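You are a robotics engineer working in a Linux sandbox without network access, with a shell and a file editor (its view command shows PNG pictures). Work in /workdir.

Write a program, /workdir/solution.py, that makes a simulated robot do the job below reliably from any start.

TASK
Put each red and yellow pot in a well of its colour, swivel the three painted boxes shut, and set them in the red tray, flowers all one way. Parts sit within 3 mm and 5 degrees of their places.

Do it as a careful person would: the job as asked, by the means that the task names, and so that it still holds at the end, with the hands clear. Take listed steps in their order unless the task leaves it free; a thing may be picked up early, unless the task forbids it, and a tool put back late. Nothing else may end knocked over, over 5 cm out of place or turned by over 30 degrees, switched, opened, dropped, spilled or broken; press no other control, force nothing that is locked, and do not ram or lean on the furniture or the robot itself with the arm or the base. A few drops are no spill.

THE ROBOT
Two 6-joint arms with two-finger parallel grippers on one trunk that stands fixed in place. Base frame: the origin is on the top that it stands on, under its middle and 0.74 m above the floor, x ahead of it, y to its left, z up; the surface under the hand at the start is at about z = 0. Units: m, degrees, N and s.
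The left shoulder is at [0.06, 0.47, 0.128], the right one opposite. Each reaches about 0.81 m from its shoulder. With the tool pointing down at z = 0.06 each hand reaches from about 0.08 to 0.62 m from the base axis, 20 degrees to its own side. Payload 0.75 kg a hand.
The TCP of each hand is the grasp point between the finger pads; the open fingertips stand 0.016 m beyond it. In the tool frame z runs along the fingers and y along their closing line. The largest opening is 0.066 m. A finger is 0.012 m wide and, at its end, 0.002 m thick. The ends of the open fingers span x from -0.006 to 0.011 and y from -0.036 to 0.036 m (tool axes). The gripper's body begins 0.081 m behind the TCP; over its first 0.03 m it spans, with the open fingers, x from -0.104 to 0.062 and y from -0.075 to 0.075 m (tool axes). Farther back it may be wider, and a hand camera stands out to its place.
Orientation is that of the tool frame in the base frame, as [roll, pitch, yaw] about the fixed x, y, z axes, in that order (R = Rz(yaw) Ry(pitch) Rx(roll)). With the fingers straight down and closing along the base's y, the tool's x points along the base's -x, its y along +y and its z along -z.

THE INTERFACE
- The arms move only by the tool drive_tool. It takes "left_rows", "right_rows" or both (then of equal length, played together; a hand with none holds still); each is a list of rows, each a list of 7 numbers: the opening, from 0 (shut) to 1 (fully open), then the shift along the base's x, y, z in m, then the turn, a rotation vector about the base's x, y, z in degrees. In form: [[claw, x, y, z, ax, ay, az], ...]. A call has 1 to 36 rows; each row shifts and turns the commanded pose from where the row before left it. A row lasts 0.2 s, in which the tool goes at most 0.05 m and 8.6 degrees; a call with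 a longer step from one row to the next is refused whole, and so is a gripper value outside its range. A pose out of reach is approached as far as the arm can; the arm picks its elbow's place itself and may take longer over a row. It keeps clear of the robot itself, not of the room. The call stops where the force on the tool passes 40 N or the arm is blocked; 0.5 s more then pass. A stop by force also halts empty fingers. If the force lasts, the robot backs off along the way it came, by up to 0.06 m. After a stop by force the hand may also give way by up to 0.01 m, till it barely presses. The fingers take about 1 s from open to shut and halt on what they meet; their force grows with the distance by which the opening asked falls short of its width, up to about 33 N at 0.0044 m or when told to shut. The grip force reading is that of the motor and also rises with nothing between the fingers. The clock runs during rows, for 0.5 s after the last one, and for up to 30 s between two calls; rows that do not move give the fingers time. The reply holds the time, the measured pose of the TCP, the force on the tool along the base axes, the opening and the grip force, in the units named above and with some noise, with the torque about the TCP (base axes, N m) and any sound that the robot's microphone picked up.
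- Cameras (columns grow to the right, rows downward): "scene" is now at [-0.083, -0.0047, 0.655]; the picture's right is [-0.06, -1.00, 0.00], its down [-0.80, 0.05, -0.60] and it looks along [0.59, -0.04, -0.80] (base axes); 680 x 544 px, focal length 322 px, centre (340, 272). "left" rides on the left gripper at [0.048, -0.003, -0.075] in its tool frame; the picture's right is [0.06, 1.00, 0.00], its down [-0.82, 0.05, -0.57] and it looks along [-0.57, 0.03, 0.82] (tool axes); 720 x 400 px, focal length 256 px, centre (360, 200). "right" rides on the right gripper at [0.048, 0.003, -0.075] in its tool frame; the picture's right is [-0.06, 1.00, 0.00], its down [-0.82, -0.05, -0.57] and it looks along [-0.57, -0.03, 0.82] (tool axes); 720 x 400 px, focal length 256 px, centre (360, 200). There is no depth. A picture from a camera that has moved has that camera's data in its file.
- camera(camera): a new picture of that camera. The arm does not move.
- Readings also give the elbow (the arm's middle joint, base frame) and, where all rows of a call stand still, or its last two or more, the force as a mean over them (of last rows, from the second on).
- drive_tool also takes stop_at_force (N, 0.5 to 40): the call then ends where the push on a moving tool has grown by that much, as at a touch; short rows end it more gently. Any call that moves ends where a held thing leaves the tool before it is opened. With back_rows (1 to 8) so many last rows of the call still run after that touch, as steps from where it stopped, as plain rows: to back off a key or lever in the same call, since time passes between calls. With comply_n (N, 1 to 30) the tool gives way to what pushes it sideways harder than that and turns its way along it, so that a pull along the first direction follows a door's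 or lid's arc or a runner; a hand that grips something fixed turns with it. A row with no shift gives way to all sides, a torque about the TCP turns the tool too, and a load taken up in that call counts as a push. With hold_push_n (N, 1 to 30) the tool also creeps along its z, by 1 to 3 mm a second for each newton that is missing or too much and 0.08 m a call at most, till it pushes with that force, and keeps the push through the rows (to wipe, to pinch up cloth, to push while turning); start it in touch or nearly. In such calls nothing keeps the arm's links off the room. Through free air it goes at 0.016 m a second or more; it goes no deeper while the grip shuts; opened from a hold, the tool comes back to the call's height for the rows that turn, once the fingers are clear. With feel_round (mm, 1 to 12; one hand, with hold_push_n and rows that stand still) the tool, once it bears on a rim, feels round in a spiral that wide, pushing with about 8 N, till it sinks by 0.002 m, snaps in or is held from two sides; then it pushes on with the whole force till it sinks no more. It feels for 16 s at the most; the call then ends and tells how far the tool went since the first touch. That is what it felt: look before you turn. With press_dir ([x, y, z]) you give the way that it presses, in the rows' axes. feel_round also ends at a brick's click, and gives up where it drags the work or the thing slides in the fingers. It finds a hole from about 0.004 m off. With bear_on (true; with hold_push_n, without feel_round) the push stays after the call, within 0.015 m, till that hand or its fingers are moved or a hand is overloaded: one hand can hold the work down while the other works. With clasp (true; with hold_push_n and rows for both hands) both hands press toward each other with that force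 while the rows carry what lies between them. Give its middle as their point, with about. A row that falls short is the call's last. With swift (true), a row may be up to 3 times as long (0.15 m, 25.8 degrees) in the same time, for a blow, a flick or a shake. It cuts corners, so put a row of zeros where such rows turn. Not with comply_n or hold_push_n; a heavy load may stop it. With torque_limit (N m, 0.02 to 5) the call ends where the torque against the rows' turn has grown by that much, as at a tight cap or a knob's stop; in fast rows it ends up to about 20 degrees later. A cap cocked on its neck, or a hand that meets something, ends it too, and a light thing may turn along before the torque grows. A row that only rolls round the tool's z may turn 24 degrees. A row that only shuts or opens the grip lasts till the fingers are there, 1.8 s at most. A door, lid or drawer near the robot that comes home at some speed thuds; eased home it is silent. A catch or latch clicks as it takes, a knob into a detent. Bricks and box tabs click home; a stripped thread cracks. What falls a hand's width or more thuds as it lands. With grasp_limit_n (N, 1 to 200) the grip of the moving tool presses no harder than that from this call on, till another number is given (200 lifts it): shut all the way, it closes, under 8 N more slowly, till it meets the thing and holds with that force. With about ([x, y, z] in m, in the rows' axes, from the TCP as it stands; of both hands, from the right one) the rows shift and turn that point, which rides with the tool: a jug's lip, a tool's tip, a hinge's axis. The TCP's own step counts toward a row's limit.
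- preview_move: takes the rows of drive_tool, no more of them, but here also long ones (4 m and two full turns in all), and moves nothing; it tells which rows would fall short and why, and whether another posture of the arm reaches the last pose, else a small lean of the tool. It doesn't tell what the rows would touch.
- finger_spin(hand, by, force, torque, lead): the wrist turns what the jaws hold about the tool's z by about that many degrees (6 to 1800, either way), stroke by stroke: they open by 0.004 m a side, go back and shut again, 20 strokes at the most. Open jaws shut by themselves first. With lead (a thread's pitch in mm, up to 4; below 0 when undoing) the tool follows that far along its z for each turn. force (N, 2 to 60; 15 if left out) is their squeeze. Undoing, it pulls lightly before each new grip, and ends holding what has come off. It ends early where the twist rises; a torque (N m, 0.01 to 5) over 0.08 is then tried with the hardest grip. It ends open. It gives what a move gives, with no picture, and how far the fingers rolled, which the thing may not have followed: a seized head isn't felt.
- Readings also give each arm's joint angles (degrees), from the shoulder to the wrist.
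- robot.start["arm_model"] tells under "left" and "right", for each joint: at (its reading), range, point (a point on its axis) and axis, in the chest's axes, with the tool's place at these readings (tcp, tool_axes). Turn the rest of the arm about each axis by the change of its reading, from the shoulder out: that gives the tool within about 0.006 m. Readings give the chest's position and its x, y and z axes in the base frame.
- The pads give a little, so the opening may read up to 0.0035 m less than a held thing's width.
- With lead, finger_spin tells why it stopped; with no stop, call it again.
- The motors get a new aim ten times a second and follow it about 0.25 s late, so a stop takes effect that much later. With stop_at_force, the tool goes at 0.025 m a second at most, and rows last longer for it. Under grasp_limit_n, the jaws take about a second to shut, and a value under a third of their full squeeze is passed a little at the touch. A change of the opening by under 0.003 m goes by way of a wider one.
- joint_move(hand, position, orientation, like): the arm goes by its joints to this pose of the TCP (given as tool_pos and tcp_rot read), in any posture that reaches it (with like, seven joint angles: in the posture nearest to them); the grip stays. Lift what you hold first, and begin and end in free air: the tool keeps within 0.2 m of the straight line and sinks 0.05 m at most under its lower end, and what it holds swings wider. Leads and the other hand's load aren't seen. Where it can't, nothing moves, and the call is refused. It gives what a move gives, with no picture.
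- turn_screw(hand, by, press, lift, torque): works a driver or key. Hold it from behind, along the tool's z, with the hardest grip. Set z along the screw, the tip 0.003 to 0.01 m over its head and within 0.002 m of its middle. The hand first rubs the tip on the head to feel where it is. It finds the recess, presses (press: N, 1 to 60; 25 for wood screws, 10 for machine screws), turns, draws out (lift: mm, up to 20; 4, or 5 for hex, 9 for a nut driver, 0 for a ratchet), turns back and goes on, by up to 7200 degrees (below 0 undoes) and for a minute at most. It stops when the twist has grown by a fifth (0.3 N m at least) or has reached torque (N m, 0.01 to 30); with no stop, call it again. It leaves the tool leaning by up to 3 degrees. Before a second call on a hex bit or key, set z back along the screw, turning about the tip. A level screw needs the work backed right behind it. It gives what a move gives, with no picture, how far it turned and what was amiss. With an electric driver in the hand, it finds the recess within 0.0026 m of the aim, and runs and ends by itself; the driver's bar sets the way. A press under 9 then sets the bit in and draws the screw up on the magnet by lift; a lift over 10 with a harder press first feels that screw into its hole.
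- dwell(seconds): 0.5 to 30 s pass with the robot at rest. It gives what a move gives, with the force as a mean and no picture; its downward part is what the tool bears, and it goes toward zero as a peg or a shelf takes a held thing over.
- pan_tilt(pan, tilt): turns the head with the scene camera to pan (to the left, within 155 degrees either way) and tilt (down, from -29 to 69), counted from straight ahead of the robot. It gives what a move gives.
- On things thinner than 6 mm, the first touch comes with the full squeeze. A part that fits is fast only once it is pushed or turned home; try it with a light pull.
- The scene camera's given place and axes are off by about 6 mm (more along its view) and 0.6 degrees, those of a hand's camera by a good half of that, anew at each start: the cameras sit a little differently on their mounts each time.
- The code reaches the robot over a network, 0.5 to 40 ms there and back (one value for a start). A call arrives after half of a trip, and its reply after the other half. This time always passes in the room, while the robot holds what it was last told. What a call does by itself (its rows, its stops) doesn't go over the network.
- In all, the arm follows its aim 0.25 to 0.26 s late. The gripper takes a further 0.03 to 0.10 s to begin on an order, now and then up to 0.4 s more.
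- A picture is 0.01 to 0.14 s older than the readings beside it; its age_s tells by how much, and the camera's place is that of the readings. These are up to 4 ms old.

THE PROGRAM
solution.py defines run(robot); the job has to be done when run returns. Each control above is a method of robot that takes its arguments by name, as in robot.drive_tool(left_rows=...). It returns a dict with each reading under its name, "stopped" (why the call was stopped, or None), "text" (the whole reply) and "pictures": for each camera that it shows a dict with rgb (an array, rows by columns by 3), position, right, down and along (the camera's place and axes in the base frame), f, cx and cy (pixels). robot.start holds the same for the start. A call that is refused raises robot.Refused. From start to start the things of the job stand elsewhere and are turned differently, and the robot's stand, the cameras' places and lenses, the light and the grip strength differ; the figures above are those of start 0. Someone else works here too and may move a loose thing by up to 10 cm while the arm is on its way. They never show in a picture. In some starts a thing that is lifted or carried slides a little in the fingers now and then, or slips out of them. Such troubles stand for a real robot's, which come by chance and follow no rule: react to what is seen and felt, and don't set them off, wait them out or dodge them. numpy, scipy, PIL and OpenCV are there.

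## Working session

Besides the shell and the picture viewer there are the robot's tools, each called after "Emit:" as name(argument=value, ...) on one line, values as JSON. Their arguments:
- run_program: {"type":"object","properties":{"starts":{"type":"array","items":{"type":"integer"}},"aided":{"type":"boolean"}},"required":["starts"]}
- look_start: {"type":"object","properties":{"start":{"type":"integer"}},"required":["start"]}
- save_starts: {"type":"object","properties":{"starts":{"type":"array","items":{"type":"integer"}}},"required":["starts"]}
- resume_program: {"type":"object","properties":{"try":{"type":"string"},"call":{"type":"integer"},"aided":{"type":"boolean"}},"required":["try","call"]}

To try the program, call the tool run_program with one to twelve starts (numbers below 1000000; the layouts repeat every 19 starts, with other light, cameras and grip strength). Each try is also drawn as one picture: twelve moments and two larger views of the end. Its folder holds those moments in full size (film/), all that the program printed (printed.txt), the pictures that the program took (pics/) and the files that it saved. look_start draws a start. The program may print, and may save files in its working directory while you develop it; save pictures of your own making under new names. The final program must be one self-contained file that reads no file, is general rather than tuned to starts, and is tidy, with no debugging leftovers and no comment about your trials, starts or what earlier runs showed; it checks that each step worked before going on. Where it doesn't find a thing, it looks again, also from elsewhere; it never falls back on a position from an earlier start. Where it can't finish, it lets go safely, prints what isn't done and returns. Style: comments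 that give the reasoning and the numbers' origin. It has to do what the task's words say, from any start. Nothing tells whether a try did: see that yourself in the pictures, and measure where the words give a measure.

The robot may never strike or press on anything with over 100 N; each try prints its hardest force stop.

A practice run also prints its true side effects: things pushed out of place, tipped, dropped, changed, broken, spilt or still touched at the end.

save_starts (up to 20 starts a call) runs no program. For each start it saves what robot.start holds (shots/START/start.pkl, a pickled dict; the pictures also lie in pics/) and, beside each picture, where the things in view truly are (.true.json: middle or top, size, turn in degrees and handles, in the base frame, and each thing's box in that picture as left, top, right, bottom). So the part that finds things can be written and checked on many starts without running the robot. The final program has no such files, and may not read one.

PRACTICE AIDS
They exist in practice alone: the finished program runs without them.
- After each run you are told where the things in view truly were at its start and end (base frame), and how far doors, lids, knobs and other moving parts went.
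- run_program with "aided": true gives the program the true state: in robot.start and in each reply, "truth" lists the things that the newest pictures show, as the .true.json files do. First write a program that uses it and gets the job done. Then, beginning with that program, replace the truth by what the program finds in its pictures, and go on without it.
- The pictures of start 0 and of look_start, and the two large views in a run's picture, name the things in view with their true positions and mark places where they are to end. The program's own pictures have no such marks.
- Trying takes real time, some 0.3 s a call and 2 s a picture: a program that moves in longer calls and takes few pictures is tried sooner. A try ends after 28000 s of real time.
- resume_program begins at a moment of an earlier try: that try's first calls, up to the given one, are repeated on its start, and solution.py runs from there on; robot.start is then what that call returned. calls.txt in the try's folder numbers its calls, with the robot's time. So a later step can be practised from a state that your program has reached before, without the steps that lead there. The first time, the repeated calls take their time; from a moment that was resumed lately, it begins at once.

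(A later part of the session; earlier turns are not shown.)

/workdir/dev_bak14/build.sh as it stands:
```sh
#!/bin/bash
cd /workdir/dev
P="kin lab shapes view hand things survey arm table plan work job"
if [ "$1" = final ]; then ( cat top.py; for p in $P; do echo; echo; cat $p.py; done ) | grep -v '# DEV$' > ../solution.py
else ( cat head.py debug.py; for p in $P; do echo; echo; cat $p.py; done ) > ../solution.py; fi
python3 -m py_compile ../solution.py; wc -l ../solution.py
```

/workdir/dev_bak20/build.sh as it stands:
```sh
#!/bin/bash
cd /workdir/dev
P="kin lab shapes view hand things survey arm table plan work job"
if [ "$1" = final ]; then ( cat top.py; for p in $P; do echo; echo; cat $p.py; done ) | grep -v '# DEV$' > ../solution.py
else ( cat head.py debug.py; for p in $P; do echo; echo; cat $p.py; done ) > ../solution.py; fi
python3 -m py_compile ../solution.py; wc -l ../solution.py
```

```bash
cd /workdir; ls; ls dev; cat dev/build.sh; wc -l solution.py
```

```text
__pycache__
dev
dev_bak14
dev_bak20
dev_bak21
dev_bak23
pics
runs
shots
solution.py
start0
v
arm.py
build.sh
c.py
col.py
debug.py
exp_base.py
exp_flip.py
exp_nut.py
fric.py
geo.py
hand.py
head.py
job.py
kin.py
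l.sh
lab.py
labshow.py
lib.py
m.py
plan.py
s.sh
shapes.py
survey.py
t_all.py
t_all2.py
t_cal.py
t_cal0.py
t_cls.py
t_dims.py
t_droop.py
t_fit.py
t_glare.py
t_hand.py
t_lab.py
t_m2.py
t_mount.py
t_moved.py
t_moves.py
t_plan.py
t_pot.py
t_seat.py
t_seats.py
t_show.py
t_state.py
t_stuck.py
t_sur.py
t_sys.py
t_sys2.py
t_x.py
t_y.py
table.py
things.py
tips.py
top.py
verify.py
view.py
work.py
#!/bin/bash
cd /workdir/dev
P="geo kin lab shapes view hand things survey arm table plan work job"
if [ "$1" = final ]; then ( cat top.py; for p in $P; do echo; echo; cat $p.py; done ) | grep -v '# DEV$' > ../solution.py
else ( cat top.py head.py debug.py; for p in $P; do echo; echo; cat $p.py; done ) > ../solution.py; fi
python3 -m py_compile ../solution.py; wc -l ../solution.py
2348 solution.py
```

View /workdir/v/a.png

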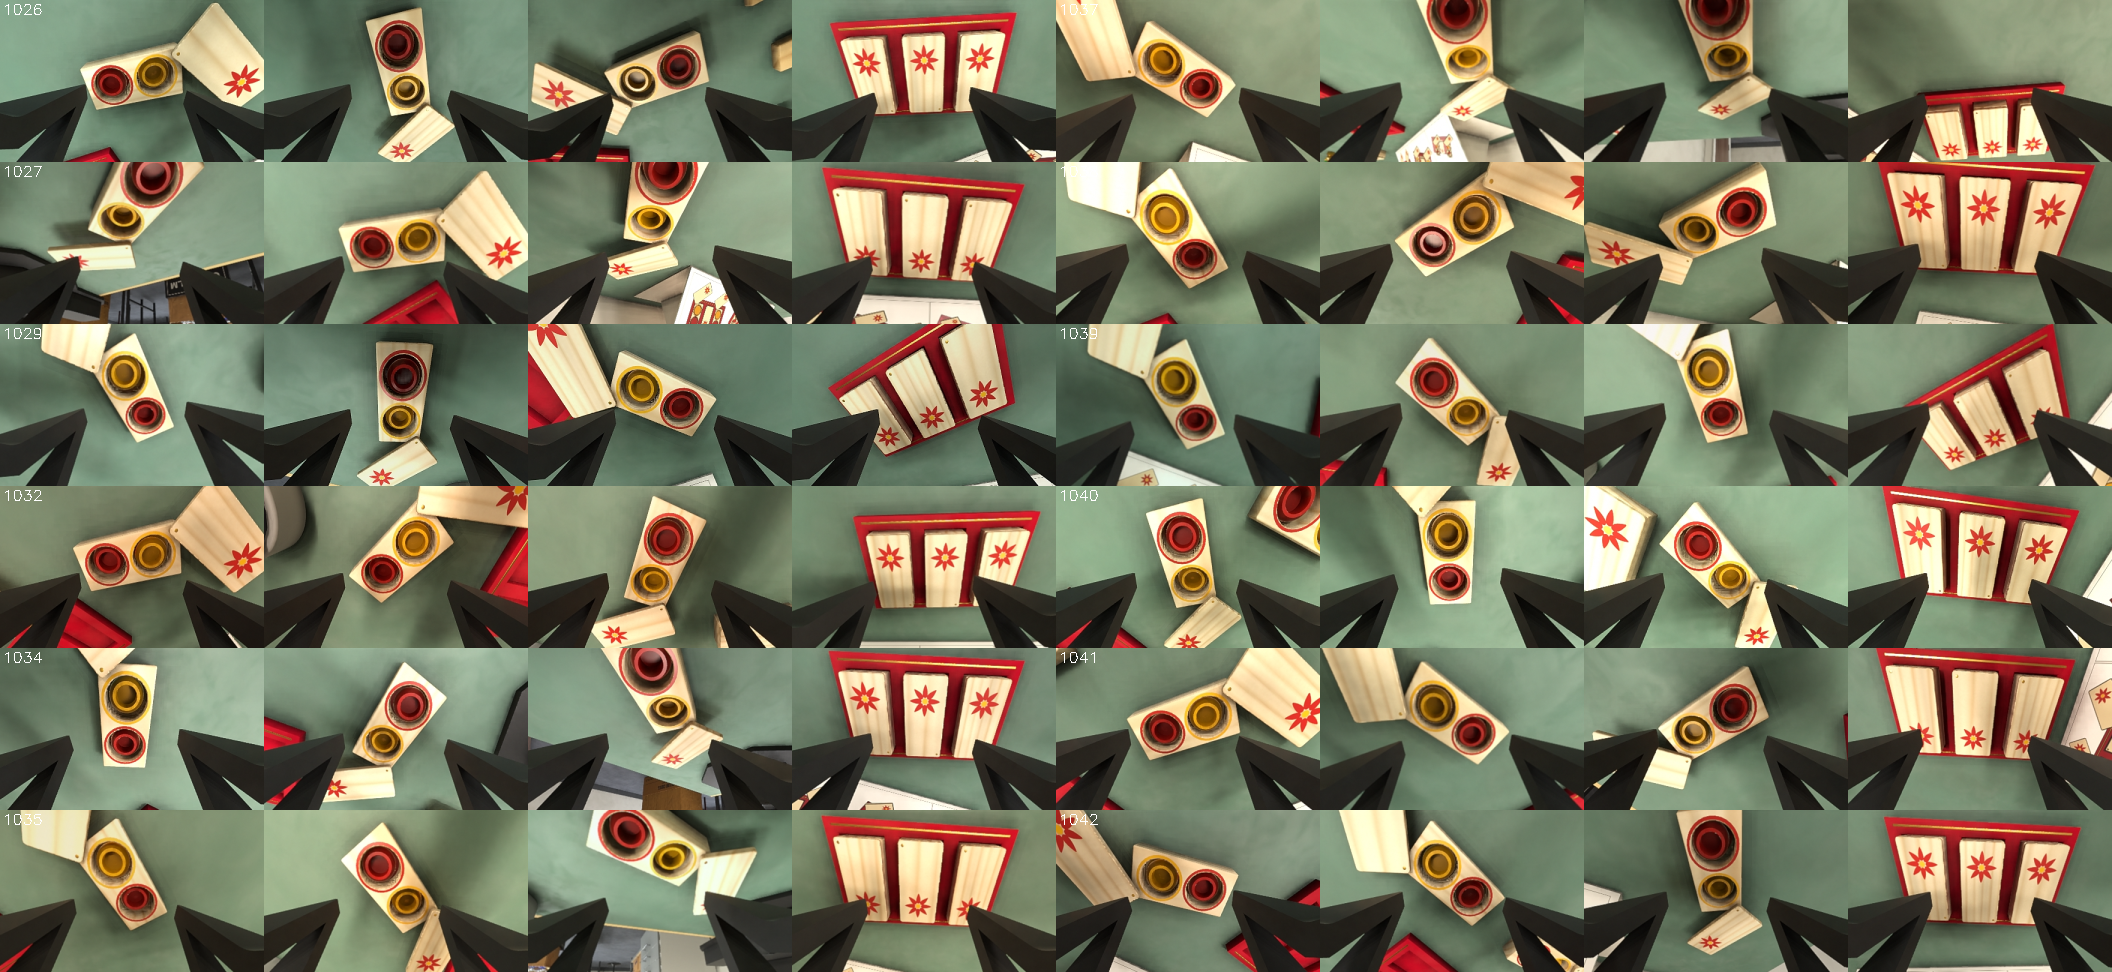

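```bash
cd /workdir/dev; cat top.py geo.py kin.py lab.py shapes.py
```

```text
"""Fills three swivel-lid boxes with red and yellow pots, shuts them, and sets them in the tray, flowers one way.

The job runs in rounds. Both arms draw back, the scene camera surveys the table, and the planner picks one step:
a pot into a well, a lid shut, a box into a pocket, or something carried aside to make room or to hand it over.
Since every round starts from a new picture, a thing that was moved or dropped is simply found again.

The scene camera is good to a centimetre or two and the joint readings to a few millimetres, while a pocket leaves
1.3 mm. So each step is guided and checked by the hand's own camera: the parts' edges are fitted to its picture,
and the same fits teach the errors of the arm's readings. Units are metres and radians unless a name says otherwise.
"""
import copy
import functools
import itertools

import cv2
import numpy as np
from scipy.linalg import block_diag
from scipy.ndimage import map_coordinates
from scipy.spatial.transform import Rotation
# ---- Rotations and kinematics ----

UP = np.array([0.0, 0.0, 1.0])


def unit(v):
    return np.asarray(v, float) / np.linalg.norm(v)


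def rotvec(R):
    return Rotation.from_matrix(R).as_rotvec()


def turn(vector):
    return Rotation.from_rotvec(vector).as_matrix()


def rz(angle):
    c, s = np.cos(angle), np.sin(angle)
    return np.array([[c, -s, 0.0], [s, c, 0.0], [0.0, 0.0, 1.0]])


def wrap(angle):
    return (angle + np.pi) % (2 * np.pi) - np.pi
class Chain:
    """Kinematics of one arm, from the joint axes that the robot reports."""

    def __init__(self, model, chest):
        real = [0, 1, 3, 4, 5, 6]                       # the third of the seven joints is a dummy
        self.at = np.radians(np.array(model["at"])[real])
        self.range = np.radians(np.array(model["range"])[real])
        self.points = np.array(model["point"])[real] + chest
        self.axes = np.array([unit(model["axis"][i]) for i in real])
        self.tcp = np.array(model["tcp"]) + chest
        self.tool = Rotation.from_matrix(np.array(model["tool_axes"]).T).as_matrix()
        self.shoulder = self.points[1]

    def links(self, q):
        """Tool position and rotation, and every joint's point and axis, at joint angles q."""
        turns = Rotation.from_rotvec(self.axes * (q - self.at)[:, None]).as_matrix()
        R, t, points, axes = np.eye(3), np.zeros(3), [], []
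        for spin, point, axis in zip(turns, self.points, self.axes):
            points.append(R @ point + t)
            axes.append(R @ axis)
            t = t + R @ (point - spin @ point)
            R = R @ spin
        return R @ self.tcp + t, R @ self.tool, np.array(points), np.array(axes)

    def forward(self, q):
        return self.links(q)[:2]

    def jacobian(self, q):
        p, _, points, axes = self.links(q)
        return np.vstack([np.cross(axes, p - points).T, axes.T])

    def inverse(self, p, R, q):
        """Joint angles nearest to q for this tool pose (damped Newton steps), or None."""
        q = np.array(q, float)
        for _ in range(40):
            at, turned, points, axes = self.links(q)
            miss = np.r_[p - at, rotvec(R @ turned.T)]
            if np.abs(miss).max() < 2e-6:
                return q
            J = np.vstack([np.cross(axes, at - points).T, axes.T])
            step = np.linalg.solve(J.T @ J + 1e-6 * np.eye(6), J.T @ miss)
            q += step * min(1.0, 0.5 / np.abs(step).max())
        return None
# ---- Colours ----

OTHER, TABLE, WOOD, RED, YELLOW, DARK, WHITE, HIDDEN = range(8)
COLOUR_NAME = {RED: "red", YELLOW: "yellow"}


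def classify(rgb):
    """Colour class of every pixel. The green table is the white balance and the exposure meter."""
    # Log ratios of red and of blue to green do not change in a shadow. The offset keeps dark grain out of them.
    # The limits lie midway between the colours of cloth, pine, paint and paper in the cameras' pictures.
    soft = cv2.GaussianBlur(rgb, (0, 0), 0.6) + 6.0
    u, v = np.log(soft[..., 0] / soft[..., 1]), np.log(soft[..., 2] / soft[..., 1])
    green = (u < -0.02) & (u > -0.35) & (v < -0.08) & (v > -0.42) & (soft[..., 1] > 50)
    if green.mean() > 0.02:
        u0, v0, level = np.median(u[green]), np.median(v[green]), np.median(soft[..., 1][green])
    else:
        u0, v0, level = -0.14, -0.22, 110.0     # the cloth in neutral light
    u, v, light = u - u0, v - v0, soft.max(2) / level
    label = np.full(u.shape, OTHER, np.uint8)
    label[(u > 0.11) & (v < 0.06) & (light > 0.45)] = WOOD
    label[(u > 0.05) & (v >= 0.06) & (light > 1.1)] = WHITE
    label[(u > 0.05) & (v >= 0.02) & (light < 0.7)] = DARK
    label[light < 0.22] = DARK
    label[(np.abs(u + 0.01) <= 0.11) & (np.abs(v) < 0.11) & (light >= 0.22)] = TABLE
    label[(u > 0.06) & (soft[..., 0] > 228) & (label != WHITE)] = WOOD      # glare clips its red and turns it greenish
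    label[(u > 0.2) & (v < -0.42)] = YELLOW
    label[(u > 0.72) & (v > -0.55)] = RED
    label[u > 1.0] = RED
    return label
# ---- The parts ----

# Dimensions of the parts in metres, measured in close pictures. A box's x runs from its yellow
# well to its red one; the lid opens counter-clockwise about the pivot, and its flower ends up at +x.
BOX_HALF = np.array([0.0494, 0.0239])
BOX_TOP, LID_TOP = 0.0263, 0.0327
PIVOT = np.array([-0.0451, -0.0194, 0.0])
LID_OPEN = np.radians(130.0)
FLOWER = np.array([0.024, 0.0, LID_TOP])
WELL_X = {RED: 0.0229, YELLOW: -0.0229}
WELL_R, RING_R, WELL_FLOOR = 0.0198, 0.0221, 0.0025
POT_R, POT_H, MOUTH_R, RIM_R = 0.0165, 0.017, 0.0098, 0.013
TRAY_HALF = np.array([0.066, 0.108])               # x along the pockets, y across them
TRAY_TOP, POCKET_FLOOR = 0.016, 0.004
POCKET_HALF = np.array([0.0507, 0.0253])
POCKET_Y = (-0.068, 0.0, 0.068)
STRIPE_X, STRIPE_HALF = 0.0591, np.array([0.0012, 0.100])


def ring(radius, z, count, x=0.0):
    a = np.arange(count) * 2 * np.pi / count
    return np.c_[x + radius * np.cos(a), radius * np.sin(a), np.full(count, z)]


def rectangle(half, z, centre=(0.0, 0.0), corner=0.0):
    """Counter-clockwise corner points; rounded corners get three points each."""
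    points = []
    for k, sign in enumerate([(1, 1), (-1, 1), (-1, -1), (1, -1)]):
        for a in (np.pi / 2 * (k + np.array([0.0, 0.5, 1.0])) if corner else [0.0]):
            points.append(centre + sign * (half - corner) + corner * np.array([np.cos(a), np.sin(a)]))
    return np.c_[points, np.full(len(points), z)]


def prism(half, low, high, corner=0.0):
    return np.vstack([rectangle(half, low, corner=corner), rectangle(half, high, corner=corner)])


def along(polygon, spacing):
    """Points spread along a closed polygon, and the polygon's direction at each."""
    points, directions = [], []
    for a, b in zip(polygon, np.roll(polygon, -1, 0)):
        count = int(round(np.linalg.norm(b - a) / spacing))
        if count:
            points.append(a + (b - a) * ((np.arange(count) + 0.5) / count)[:, None])
            directions.append(np.tile(unit(b - a), (count, 1)))
    if not points:
        return np.zeros((0, 3)), np.zeros((0, 3))
    return np.vstack(points), np.vstack(directions)


def swivel(points, lid):
    """Points of the shut lid, carried round the pivot to the opening angle."""
    return (points - PIVOT) @ rz(lid).T + PIVOT


BODY = prism(BOX_HALF, 0.0, BOX_TOP)
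LID = prism(BOX_HALF + 0.0003, BOX_TOP + 0.0003, LID_TOP, corner=0.004)
TRAY = prism(TRAY_HALF, 0.0, TRAY_TOP)
POT = np.vstack([ring(r, z, 40) for r, z in [(0.012, 0.0), (0.015, 0.003), (0.0163, 0.006), (POT_R, 0.0085),
                                             (0.0163, 0.011), (0.015, 0.0145), (RIM_R, POT_H)]])
```

```bash
cd /workdir/dev; cat view.py hand.py things.py
```

```text
# ---- Pictures: fitting edges and rating colours ----

class View:
    """A picture, its colour classes, and the camera's place and axes (rows: right, down, along)."""

    def __init__(self, picture, place=None, axes=None):
        self.rgb = picture["rgb"].astype(np.float32)
        self.label = classify(self.rgb)
        self.f, self.centre = picture["f"], np.array([picture["cx"] - 0.5, picture["cy"] - 0.5])
        self.place = np.array(picture["position"], float) if place is None else place
        if axes is None:
            axes = Rotation.from_matrix([picture["right"], picture["down"], picture["along"]]).as_matrix()
        self.axes = axes

    def fringe(self):
        """How far from a thing's edge the colours are pure again: about two pixels, and the search's own coarseness."""
        return 0.0035 + 2.4 * self.place[2] / self.f

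    def redness(self, points):
        """Mean log ratio of red to green at these points; NaN if most of them are hidden."""
        at = self.project(points).astype(np.float32)[None]
        colour = cv2.remap(self.rgb, at[..., 0], at[..., 1], cv2.INTER_LINEAR)[0] + 6.0
        seen = self.labels(at[0]) != HIDDEN
        return np.log(colour[seen, 0] / colour[seen, 1]).mean() if seen.mean() > 0.5 else np.nan

    def pixel(self, seen):
        """Pixels of points given in the camera's frame."""
        return self.centre + self.f * seen[..., :2] / np.maximum(seen[..., 2:], 0.005)

    def project(self, points):
        return self.pixel((points - self.place) @ self.axes.T)

    def lift(self, pixels, z):
        """Where the rays through these pixels meet the level z."""
        rays = np.c_[(np.atleast_2d(pixels) - self.centre) / self.f, np.ones(len(np.atleast_2d(pixels)))] @ self.axes
        return self.place + rays * ((z - self.place[2]) / np.minimum(rays[:, 2], -1e-3))[:, None]

    def labels(self, pixels):
        rows, cols = self.label.shape
        u, v = np.rint(pixels[..., 0]).astype(int), np.rint(pixels[..., 1]).astype(int)
        inside = (u >= 0) & (u < cols) & (v >= 0) & (v < rows)
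        return np.where(inside, self.label[np.clip(v, 0, rows - 1), np.clip(u, 0, cols - 1)], HIDDEN)

    def hide(self, polygon, margin=0):
        """Leave this part of the picture out of all further fits and ratings."""
        mask = np.zeros(self.label.shape, np.uint8)
        corners = np.rint(np.clip(polygon, -5000, 5000)).astype(np.int32)
        cv2.fillPoly(mask, [corners], 1)
        if margin:
            cv2.polylines(mask, [corners], True, 1, 2 * margin + 1)
        self.label[mask > 0] = HIDDEN


def hull(pixels):
    """Indices of the outline of a convex body, counter-clockwise as the picture shows it."""
    return cv2.convexHull(pixels.astype(np.float32), clockwise=True, returnPoints=False).ravel()


def within(polygon, pixels, margin=0.0):
    """Which pixels lie in a convex outline (as hull orders it), widened by the margin."""
    side = np.roll(polygon, -1, 0) - polygon
    outward = np.c_[-side[:, 1], side[:, 0]] / (np.linalg.norm(side, axis=1)[:, None] + 1e-9)
    return (pixels @ outward.T - (polygon * outward).sum(1) < margin).all(1)


def among(labels, classes):
    table = np.zeros(8, bool)
    table[list(classes)] = True
    return table[labels]


# Kinds of edges: (classes just inside, classes just outside, colour weights of which the inside has more).
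PALE = (WOOD, WHITE)
VISIBLE = (OTHER, TABLE, WOOD, RED, YELLOW, DARK, WHITE)
EDGES = {
    "wood": (PALE, (TABLE, RED, DARK, OTHER), None),
    "lid": (PALE, VISIBLE, (0.0, 1.0, 0.0)),
    "tray": ((RED,), (TABLE, DARK, OTHER), None),
    "pocket": ((RED, DARK), (RED,), (-1.0, 0.0, 0.0)),
    "stripe": (VISIBLE, (RED,), (0.0, 1.0, 0.0)),
    ("ring", RED): (PALE + (RED,), PALE + (YELLOW,), (1.0, -1.0, 0.0)),
    ("ring", YELLOW): (PALE + (YELLOW,), PALE + (RED,), (0.0, 1.0, -1.0)),
    ("well", RED): (VISIBLE, PALE + (RED,), (-1.0, 1.0, 0.0)),
    ("well", YELLOW): (VISIBLE, PALE + (YELLOW,), (0.0, -1.0, 1.0)),
    ("pot", RED): ((RED,), (TABLE, DARK, OTHER) + PALE, None),
    ("pot", YELLOW): ((YELLOW,), (TABLE, DARK, OTHER, RED) + PALE, None),
    ("lip", RED): ((RED,) + PALE, VISIBLE, (1.0, 0.0, 0.0)),
    ("lip", YELLOW): ((YELLOW,) + PALE, VISIBLE, (1.0, 1.0, 0.0)),
    ("mouth", RED): ((RED, DARK, OTHER), (RED,) + PALE, (-1.0, 0.0, 0.0)),
    ("mouth", YELLOW): ((YELLOW, DARK, OTHER, RED), (YELLOW,) + PALE, (-1.0, -1.0, 0.0)),
}


def find_edges(view, pixels, normals, kind, reach):
    """Offsets (px, along the normals) of the nearest fitting edges; NaN where there is none."""
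    inner, outer, weights = EDGES[kind]
    s = np.arange(-reach - 2.5, reach + 2.51, 0.5)
    at = pixels[:, None] + normals[:, None] * s[:, None]
    colour = cv2.remap(view.rgb, at[..., 0].astype(np.float32), at[..., 1].astype(np.float32), cv2.INTER_LINEAR)
    label = view.labels(at)
    step = colour[:, 3:-7] - colour[:, 7:-3]            # across two pixels
    strength = np.linalg.norm(step, axis=2) if weights is None else step @ np.array(weights)
    gap = 5 if weights is None else 2                   # mixed colours reach 2.5 px, but painted lines are thinner
    count = len(s) - 10
    valid = among(label[:, 5 - gap:5 - gap + count], inner) & among(label[:, 5 + gap:5 + gap + count], outer)
    peak = np.zeros_like(valid)
    peak[:, 1:-1] = (strength[:, 1:-1] >= strength[:, :-2]) & (strength[:, 1:-1] > strength[:, 2:])
    merit = np.where(valid & peak & (strength > 10), np.sqrt(np.abs(strength)) * np.exp(-(s[5:-5] / reach) ** 2), 0.0)
    # A parabola through the best step and its neighbours places the edge between the samples.
    k = np.clip(merit.argmax(1), 1, count - 2)
    i = np.arange(len(k))
    a, b, c = strength[i, k - 1], strength[i, k], strength[i, k + 1]
    offset = s[5:-5][k] + 0.25 * (a - c) / np.minimum(a - 2 * b + c, -1e-6)
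    return np.where(merit[i, k] > 0, offset, np.nan)


def outline(view, solid, seen, spacing):
    """Points and directions along a solid's silhouette, and the silhouette's corners in the picture."""
    order = hull(view.pixel(seen))
    return along(solid[order], spacing), view.pixel(seen[order])


def box_edges(view, R, t, lid, in_pocket):
    """Groups of (kind, points, directions, on the lid) that the camera can see of a box. In a pocket its
    sides are shaded and take on the tray's red, so only the top faces' edges can be relied on."""
    def pixels(points, on_lid=False):
        return view.pixel((swivel(points, lid) if on_lid else points) @ R.T + t)

    (points, ways), body = outline(view, BODY, BODY @ R.T + t, 0.003)
    (lid_points, lid_ways), cover = outline(view, LID, swivel(LID, lid) @ R.T + t, 0.003)
    if in_pocket:
        points, ways = along(BODY[BODY[:, 2] == BOX_TOP], 0.003)
        keep = ~within(cover, pixels(points), 2.0)
        groups = [("lid", points[keep], ways[keep], False), ("lid", *along(LID[LID[:, 2] == LID_TOP], 0.003), True)]
    else:
        margin = 0.0 if lid < 0.1 else 2.0
        keep, keep_lid = ~within(cover, pixels(points), margin), ~within(body, pixels(lid_points, True), margin)
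        groups = [("wood", points[keep], ways[keep], False), ("wood", lid_points[keep_lid], lid_ways[keep_lid], True)]
    for colour, x in WELL_X.items():
        for name, radius in (("ring", RING_R), ("well", WELL_R)):
            points, ways = along(ring(radius, BOX_TOP, 36, x), 0.0035)
            keep = ~within(cover, pixels(points), 3.0)
            groups.append(((name, colour), points[keep], ways[keep], False))
    return groups


def tray_edges(view, R, t):
    spacing = 0.004 if np.linalg.norm(t) > 0.35 else 0.002      # a hand's camera sees only short pieces, but large
    groups = [("tray", *outline(view, TRAY, TRAY @ R.T + t, spacing)[0], False)]
    for y in POCKET_Y:
        groups.append(("pocket", *along(rectangle(POCKET_HALF, TRAY_TOP, (0.0, y)), 1.5 * spacing), False))
    for x in (-STRIPE_X, STRIPE_X):
        groups.append(("stripe", *along(rectangle(STRIPE_HALF, TRAY_TOP, (x, 0.0)), 2 * spacing), False))
    return groups


def pot_edges(view, R, t, pot):
    """In a well only the rim shows; elsewhere the outline does, and the mouth if it faces the camera."""
    lips = [((name, pot.colour), *along(pot.posed(ring(radius, POT_H, 24)), radius / 3.8), False)
            for name, radius in (("mouth", MOUTH_R), ("lip", RIM_R))]
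    if pot.in_well:
        return lips
    foot, mouth = pot.posed(np.array([[0.0, 0.0, 0.0], [0.0, 0.0, POT_H]])) @ R.T + t
    body = pot.posed(POT)
    belly = ("pot", pot.colour), *outline(view, body, body @ R.T + t, 0.0025)[0], False
    return [belly, lips[0]] if unit(foot - mouth) @ unit(mouth) > 0.3 else [belly]


class Fit:
    """Slides a shape's edges onto the picture's. pose(x) gives the shape's (R, t, lid) in the camera's frame;
    x is sought round the guess, with the spread as its covariance, in rounds of ever shorter reach (px).
    share is the part of the edges that fit, and surprise the squared distance from the guess in spreads."""

    def __init__(self, view, edges, pose, guess, spread, reaches):
        self.x, self.found, self.share, self.merit = np.array(guess, float), 0, 0.0, -np.inf
        self.covariance, self.surprise = spread, 0.0
        prior = np.linalg.inv(spread)
        for reach in reaches:
            if not self.match(view, edges, pose, reach):
                return
            for _ in range(2):
                miss = self.miss(view, pose, self.x)
                J = np.array([self.miss(view, pose, self.x + 1e-5 * e) - miss for e in np.eye(len(guess))]).T / 1e-5
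                # Cauchy weights shed wrong edges. Neighbouring edge points err together, by about
                # 0.4 px, so every 5 count as one.
                weight = 1 / (1 + (miss / (0.3 * reach)) ** 2) / (5 * 0.4 ** 2)
                self.covariance = np.linalg.inv(J.T @ (J * weight[:, None]) + prior)
                self.x -= self.covariance @ (J.T @ (weight * miss) + prior @ (self.x - guess))
        self.found = int((np.abs(self.miss(view, pose, self.x)) < 1.0).sum())
        self.share, self.merit = self.found / self.sought, self.found - 0.5 * (self.sought - self.found)
        self.pose, self.surprise = pose(self.x), (self.x - guess) @ prior @ (self.x - guess)

    def match(self, view, edges, pose, reach):
        """Pair the shape's visible edge points with edges in the picture; false if too few pair up."""
        R, t, lid = pose(self.x)
        rows, self.sought = [], 0
        for kind, points, ways, on_lid in edges(view, R, t, lid):
            if not len(points):
                continue
            a, b = (view.pixel((swivel(p, lid) if on_lid else p) @ R.T + t) for p in (points, points + 1e-4 * ways))
            way = (b - a) / (np.linalg.norm(b - a, axis=1)[:, None] + 1e-12)
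            normals = np.c_[-way[:, 1], way[:, 0]]
            open_ = (view.labels(a + 3 * normals) != HIDDEN) & (view.labels(a - 3 * normals) != HIDDEN)
            offset = find_edges(view, a, normals, kind, reach)
            good = open_ & np.isfinite(offset)
            self.sought += int(open_.sum())
            rows.append(np.c_[points, np.full(len(a), on_lid), a + normals * offset[:, None], normals][good])
        self.rows = np.vstack(rows) if rows else np.zeros((0, 8))
        return len(self.rows) >= 8

    def miss(self, view, pose, x):
        """How far (px) each paired point lies from its edge."""
        R, t, lid = pose(x)
        points = np.where(self.rows[:, 3:4] > 0, swivel(self.rows[:, :3], lid), self.rows[:, :3])
        return ((view.pixel(points @ R.T + t) - self.rows[:, 4:6]) * self.rows[:, 6:8]).sum(1)


def reward(**values):
    """A table of what each colour class counts for at a probe."""
    names = dict(other=OTHER, table=TABLE, wood=WOOD, red=RED, yellow=YELLOW, dark=DARK, white=WHITE)
    table = np.zeros(8, np.float32)
    for name, value in values.items():
        table[names[name]] = value
    return table


def surround(half, top, gap, spacing):
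    """Pairs of points beside a block, at its foot and its top: from any side one of a pair is in view."""
    points = along(rectangle(half + gap, 0.0), spacing)[0]
    return np.stack([points, points + [0, 0, top]], 1)


def box_probes(lid, gap):
    """Groups of (points, reward of each colour class there, weight) by which a box is recognised."""
    def clear(points, lid_too):
        flat = points.reshape(len(points), -1)[:, :3]
        local = swivel(flat, -lid) if lid_too else flat
        return (np.abs(local[:, :2]) > BOX_HALF + 0.6 * gap).any(1)

    wood = reward(wood=1, white=0.6, yellow=0.3, table=-1, red=-0.5)
    beside = reward(wood=-1, white=-0.3, table=1, red=0.6, yellow=0.3, other=0.3, dark=0.2)
    rim = along(rectangle(BOX_HALF - 0.003, BOX_TOP), 0.012)[0]
    cover = np.vstack([along(rectangle(BOX_HALF - 0.003, LID_TOP), 0.012)[0], ring(0.012, LID_TOP, 6, -0.02)])
    around, around_lid = surround(BOX_HALF, BOX_TOP, gap, 0.014), surround(BOX_HALF, LID_TOP, gap, 0.014)
    around_lid[:, 0, 2] = BOX_TOP if lid > 0.5 else 0.0
    around_lid = swivel(around_lid, lid)
    outside = np.vstack([around[clear(around, True)], around_lid[clear(around_lid, False)]])
    groups = [(np.vstack([rim, swivel(cover, lid)])[:, None], wood, 1.0), (outside, beside, 1.0),
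              (swivel(ring(0.0065, 0.0, 8) + FLOWER, lid)[:, None], reward(red=1, wood=0.2, white=0.1, table=-1), 0.25)]
    for colour, x in WELL_X.items():
        well = np.vstack([ring(0.012, BOX_TOP, 8, x), ring(0.004, BOX_TOP, 3, x)])
        if lid > 1.9 or (lid > 0.9 and colour == RED):
            paint = dict(red=1, yellow=-1) if colour == RED else dict(red=-1, yellow=1)
            groups.append((well[:, None], reward(wood=0.5, other=0.3, white=0.3, table=-1, **paint), 0.25))
    return groups


def tray_probes(gap, taken=()):
    """Its red rim, something else round it, and a pale lid over each pocket that is taken."""
    rim = along(rectangle(TRAY_HALF - 0.003, TRAY_TOP), 0.012)[0]
    groups = [(rim[:, None], reward(red=1, wood=0.2, dark=0.2, table=-1), 1.0),
              (surround(TRAY_HALF, TRAY_TOP, gap, 0.012), reward(red=-1, table=1, wood=0.5, other=0.5, dark=0.2), 1.0)]
    for index in taken:
        lid = along(rectangle(BOX_HALF - 0.002, POCKET_FLOOR + LID_TOP, (0.0, POCKET_Y[index])), 0.008)[0]
        groups.append((lid[:, None], reward(wood=1, white=0.8, red=-1, table=-1), 0.5))
    return groups


def pot_probes(colour):
    """A disc of its colour, which ends 4 mm beyond the pot's belly."""
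    name, other = ("red", "yellow") if colour == RED else ("yellow", "red")
    inside = np.vstack([ring(0.013, POT_H / 2, 14), ring(0.006, POT_H / 2, 6)])
    outside = np.stack([ring(0.0205, 0.002, 20), ring(0.0205, POT_H - 0.002, 20)], 1)
    return [(inside[:, None], reward(table=-1, white=-0.3, **{name: 1, other: -1}), 1.0),
            (outside, reward(table=1, wood=0.4, other=0.5, dark=0.3, **{name: -1, other: 0.5}), 1.0)]


def rate(view, probes, spots, yaw):
    """How well the picture shows the probed shape at each of the spots (n, 3): 1 at best, 0 if unseen."""
    total = np.zeros(len(spots))
    middles = (spots - view.place) @ view.axes.T
    for points, table, weight in probes:
        offsets = points @ (view.axes @ rz(yaw)).T
        total += weight * table[view.labels(view.pixel(middles[:, None, None] + offsets))].max(2).mean(1)
    return total / sum(weight for _, _, weight in probes)


def search(view, probes, spots, yaws):
    """For every spot the best rating and the yaw that gives it."""
    ratings = np.array([rate(view, probes, spots, yaw) for yaw in yaws])
    return ratings.max(0), np.asarray(yaws)[ratings.argmax(0)]


def grid(centre, radius, spacing, z=0.0):
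    """Evenly spaced spots within a circle."""
    steps = np.arange(-int(radius / spacing), int(radius / spacing) + 1) * spacing
    offsets = np.stack(np.meshgrid(steps, steps), -1).reshape(-1, 2)
    offsets = offsets[np.linalg.norm(offsets, axis=1) <= radius + 1e-9]
    return np.c_[offsets + centre[:2], np.full(len(offsets), z)]
# ---- The hand ----

# The fingers in the tool's frame, measured in the hand cameras' pictures: their ends, and how
# their edges run per metre of height above the end.
TIP_Z, TIP_NEAR, TIP_FAR, TIP_THICK = 0.016, 0.0088, -0.0017, 0.002
TIP = np.array([(TIP_NEAR + TIP_FAR) / 2, 0.0, TIP_Z])      # midway between the fingertips
OUTER_EDGE, INNER_EDGE = np.array([0.21, 0.42, -1.0]), np.array([-0.365, 0.10, -1.0])


def finger_outline(opening, side):
    """One finger's contour as its camera sees it, from the knuckle round the tip and back."""
    near, far = np.array([TIP_NEAR, opening / 2, TIP_Z]), np.array([TIP_FAR, opening / 2, TIP_Z])
    knuckle = near + [0, 0.0005, 0] + 0.054 * OUTER_EDGE
    points = [knuckle + [0, 0.08, 0], knuckle, near + [0, 0.0005, 0], near, far, far + 0.085 * INNER_EDGE,
              far + 0.085 * INNER_EDGE + [0, 0.2, 0]]
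    return np.array(points) * [1, side, 1]


def locate_mount(view, place, axes, opening):
    """The hand camera's true place in the tool's frame, from the open fingertips in its picture."""
    light = cv2.GaussianBlur(view.rgb.max(2), (0, 0), 0.7)
    points, normals = [], []
    for side in (-1, 1):
        _, knuckle, outer, near, far, root, _ = finger_outline(opening, side)
        for a, b in ((outer + 0.25 * (knuckle - outer), outer), (near, far), (far, far + 0.15 * (root - far))):
            line = a + (b - a) * np.linspace(0.1, 0.9, 12)[:, None]
            way = unit(np.diff(view.pixel((np.array([a, b]) - place) @ axes.T), axis=0)[0])
            points.append(line)
            normals.append(np.tile(side * np.array([-way[1], way[0]]), (12, 1)))
    points, normals = np.vstack(points), np.vstack(normals)

    def contrast(shifts, gap):
        at = view.pixel((points - place - shifts[:, None]) @ axes.T)
        outside, inside = (map_coordinates(light, (at + s * gap * normals)[..., ::-1].transpose(2, 0, 1), order=1)
                           for s in (1, -1))
        return np.tanh(np.log((outside + 5) / (inside + 5)) / 1.5).mean(1)

    best = np.zeros(3)
    for radius, gap in ((0.012, 3.0), (0.002, 1.2), (0.0004, 0.8)):     # the mount is off by a few millimetres
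        steps = np.linspace(-radius, radius, 17)
        shifts = best + np.stack(np.meshgrid(steps, steps, steps), -1).reshape(-1, 3)
        best = shifts[contrast(shifts, gap).argmax()]
    return place + best


@functools.lru_cache(maxsize=64)
def finger_points(millimetres):
    """Points on the outside of both fingers at this opening."""
    points = []
    for h in (0.0, 0.006, 0.012, 0.02, 0.03, 0.045, 0.06, 0.08):
        near, far = TIP_NEAR - TIP[0] + OUTER_EDGE[0] * h, TIP_FAR - TIP[0] + INNER_EDGE[0] * h
        inner = millimetres / 2000
        outer = inner + TIP_THICK + min(OUTER_EDGE[1] * h, 0.024)       # the flare ends at the knuckle
        points += [(x, side * y, -h) for side in (-1, 1)
                   for x, y in ((near, outer), (0.0, outer), (far, outer), (near, inner), (far, inner))]
    return np.array(points)


# The gripper's body within the spans that the task gives, split up as the other hand's camera shows
# it: the rail, the camera, the bracket opposite the camera, and the wrist.
HAND_BODY = np.vstack([along(rectangle(np.array(half), -h, (x, 0.0)), 0.028)[0] for half, h, x in [
    ((0.035, 0.078), 0.095, 0.0), ((0.035, 0.078), 0.125, 0.0), ((0.018, 0.025), 0.082, 0.044),
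    ((0.04, 0.04), 0.097, -0.068), ((0.05, 0.045), 0.135, -0.09),
    ((0.045, 0.045), 0.19, 0.0), ((0.045, 0.045), 0.25, 0.0)]])


def hand_points(opening):
    """Points on the outside of a hand, from its fingertips in the tool's axes."""
    return np.vstack([finger_points(int(round(opening * 1000))), HAND_BODY])
# ---- The things of the job ----

class Thing:
    """A part of the job: the middle of its foot, its turn about the vertical and, for a box, its lid's angle."""
    round, on_tray = False, False
    yaw_spread = 0.1        # how well its yaw is guessed before an edge fit
    handicap = 0            # by how many edge points its fit must beat a likelier guess

    def __init__(self, at, yaw=0.0, lid=0.0):
        self.at, self.yaw, self.lid = np.array(at, float), yaw, lid

    def world(self, points):
        return points @ rz(self.yaw).T + self.at

    def local(self, points):
        return (points - self.at) @ rz(self.yaw)

    def moved(self, at, yaw=None, lid=None):
        """A copy that stands elsewhere."""
        other = copy.copy(self)
        Thing.__init__(other, at, self.yaw if yaw is None else yaw, self.lid if lid is None else lid)
        return other

    def following(self, before, after):
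        """This thing as it would stand if it went along with another, from before to after."""
        return self.moved(after.world(before.local(self.at)), self.yaw + after.yaw - before.yaw)

    def apart(self, other):
        return np.linalg.norm(self.at[:2] - other.at[:2])

    def clear_of(self, others, distance):
        return all(self.apart(other) > distance for other in others)

    def facing(self, view):
        return self

    def hide_in(self, view, margin):
        for solid in self.solids():
            seen = (self.world(solid) - view.place) @ view.axes.T
            if seen[:, 2].min() > 0.02:
                pixels = view.pixel(seen)
                view.hide(pixels[hull(pixels)], margin)


class Box(Thing):
    name, width = "box", 2 * BOX_HALF[1]
    least_share = 0.5       # of its edges must fit; shadows and neighbours may spoil the rest

    def __init__(self, at, yaw=0.0, lid=0.0):
        super().__init__(at, yaw, lid)
        # Only a close look with a hand's camera makes a box count as filled, shut or seated.
        self.filled, self.shut, self.seated = {RED: False, YELLOW: False}, False, False
        self.checked = True                             # false while it is unknown what its wells hold
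        self.confirmed = False                          # seen seated since a hand was last among the pockets
        self.pocket = None                              # the pocket that it is in or over
        self.on_tray = False

    def probes(self, gap):
        return box_probes(self.lid, gap)

    def edges(self, view, R, t, lid):
        return box_edges(view, R, t, lid, self.pocket is not None)

    def solids(self):
        return [BODY, swivel(LID, self.lid)]

    def skin(self):
        """Points round its underside."""
        foot = np.vstack([along(rectangle(BOX_HALF, 0.0), 0.016)[0], rectangle(BOX_HALF, 0.0)])
        return np.vstack([foot, swivel(foot + BOX_TOP * UP, self.lid)])

    def blocks(self):
        """What the hands must keep clear of: (middle, yaw, half sizes, rounding, top)."""
        return [(self.at, self.yaw, BOX_HALF, 0.0, self.at[2] + BOX_TOP),
                (self.world(swivel(np.zeros(3), self.lid)), self.yaw + self.lid, BOX_HALF, 0.0, self.at[2] + LID_TOP)]

    def facing(self, view):
        """A shut box has the same outline both ways round; the flower tells which is right."""
        petals = ring(0.008, 0.0, 16) + FLOWER
        if self.lid < 0.15 and view.redness(self.world(petals * [-1, 1, 1])) > view.redness(self.world(petals)) + 0.05:
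            return self.moved(self.at, wrap(self.yaw + np.pi))
        return self

    def well(self, colour, z):
        return self.world(np.array([WELL_X[colour], 0.0, z]))


class Tray(Thing):
    name, least_share = "tray", 0.45
    taken = ()                          # the pockets that hold a box

    def probes(self, gap):
        return tray_probes(gap, self.taken)

    def edges(self, view, R, t, lid):
        return tray_edges(view, R, t)

    def solids(self):
        return [TRAY]

    def blocks(self):
        return [(self.at, self.yaw, TRAY_HALF, 0.0, TRAY_TOP)]

    def pocket(self, index):
        return self.world(np.array([0.0, POCKET_Y[index], POCKET_FLOOR]))


class Pot(Thing):
    """A pot that has been dropped may lie on its side (one quarter turn from upright, its mouth toward its yaw)
    or stand on its head (two)."""
    round, width, least_share = True, 2 * POT_R, 0.55

    def __init__(self, at, colour, quarters=0, yaw=0.0, in_well=False):
        super().__init__(at, yaw)
        self.colour, self.quarters, self.in_well, self.name = colour, quarters, in_well, COLOUR_NAME[colour] + " pot"
        self.middle = np.array([0.0, 0.0, POT_R if quarters == 1 else POT_H / 2])
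        self.yaw_spread, self.handicap = (0.1, 6) if quarters == 1 else (1e-4, 0)

    def posed(self, points):
        return (points - [0.0, 0.0, POT_H / 2]) @ turn([0.0, self.quarters * np.pi / 2, 0.0]).T + self.middle

    def probes(self, gap):
        return pot_probes(self.colour)

    def edges(self, view, R, t, lid):
        return pot_edges(view, R, t, self)

    def solids(self):
        return [self.posed(POT)]

    def skin(self):
        return ring(POT_R, 0.0, 10)

    def blocks(self):
        return [(self.at, 0.0, np.zeros(2), POT_R, self.at[2] + 2 * self.middle[2])]
```

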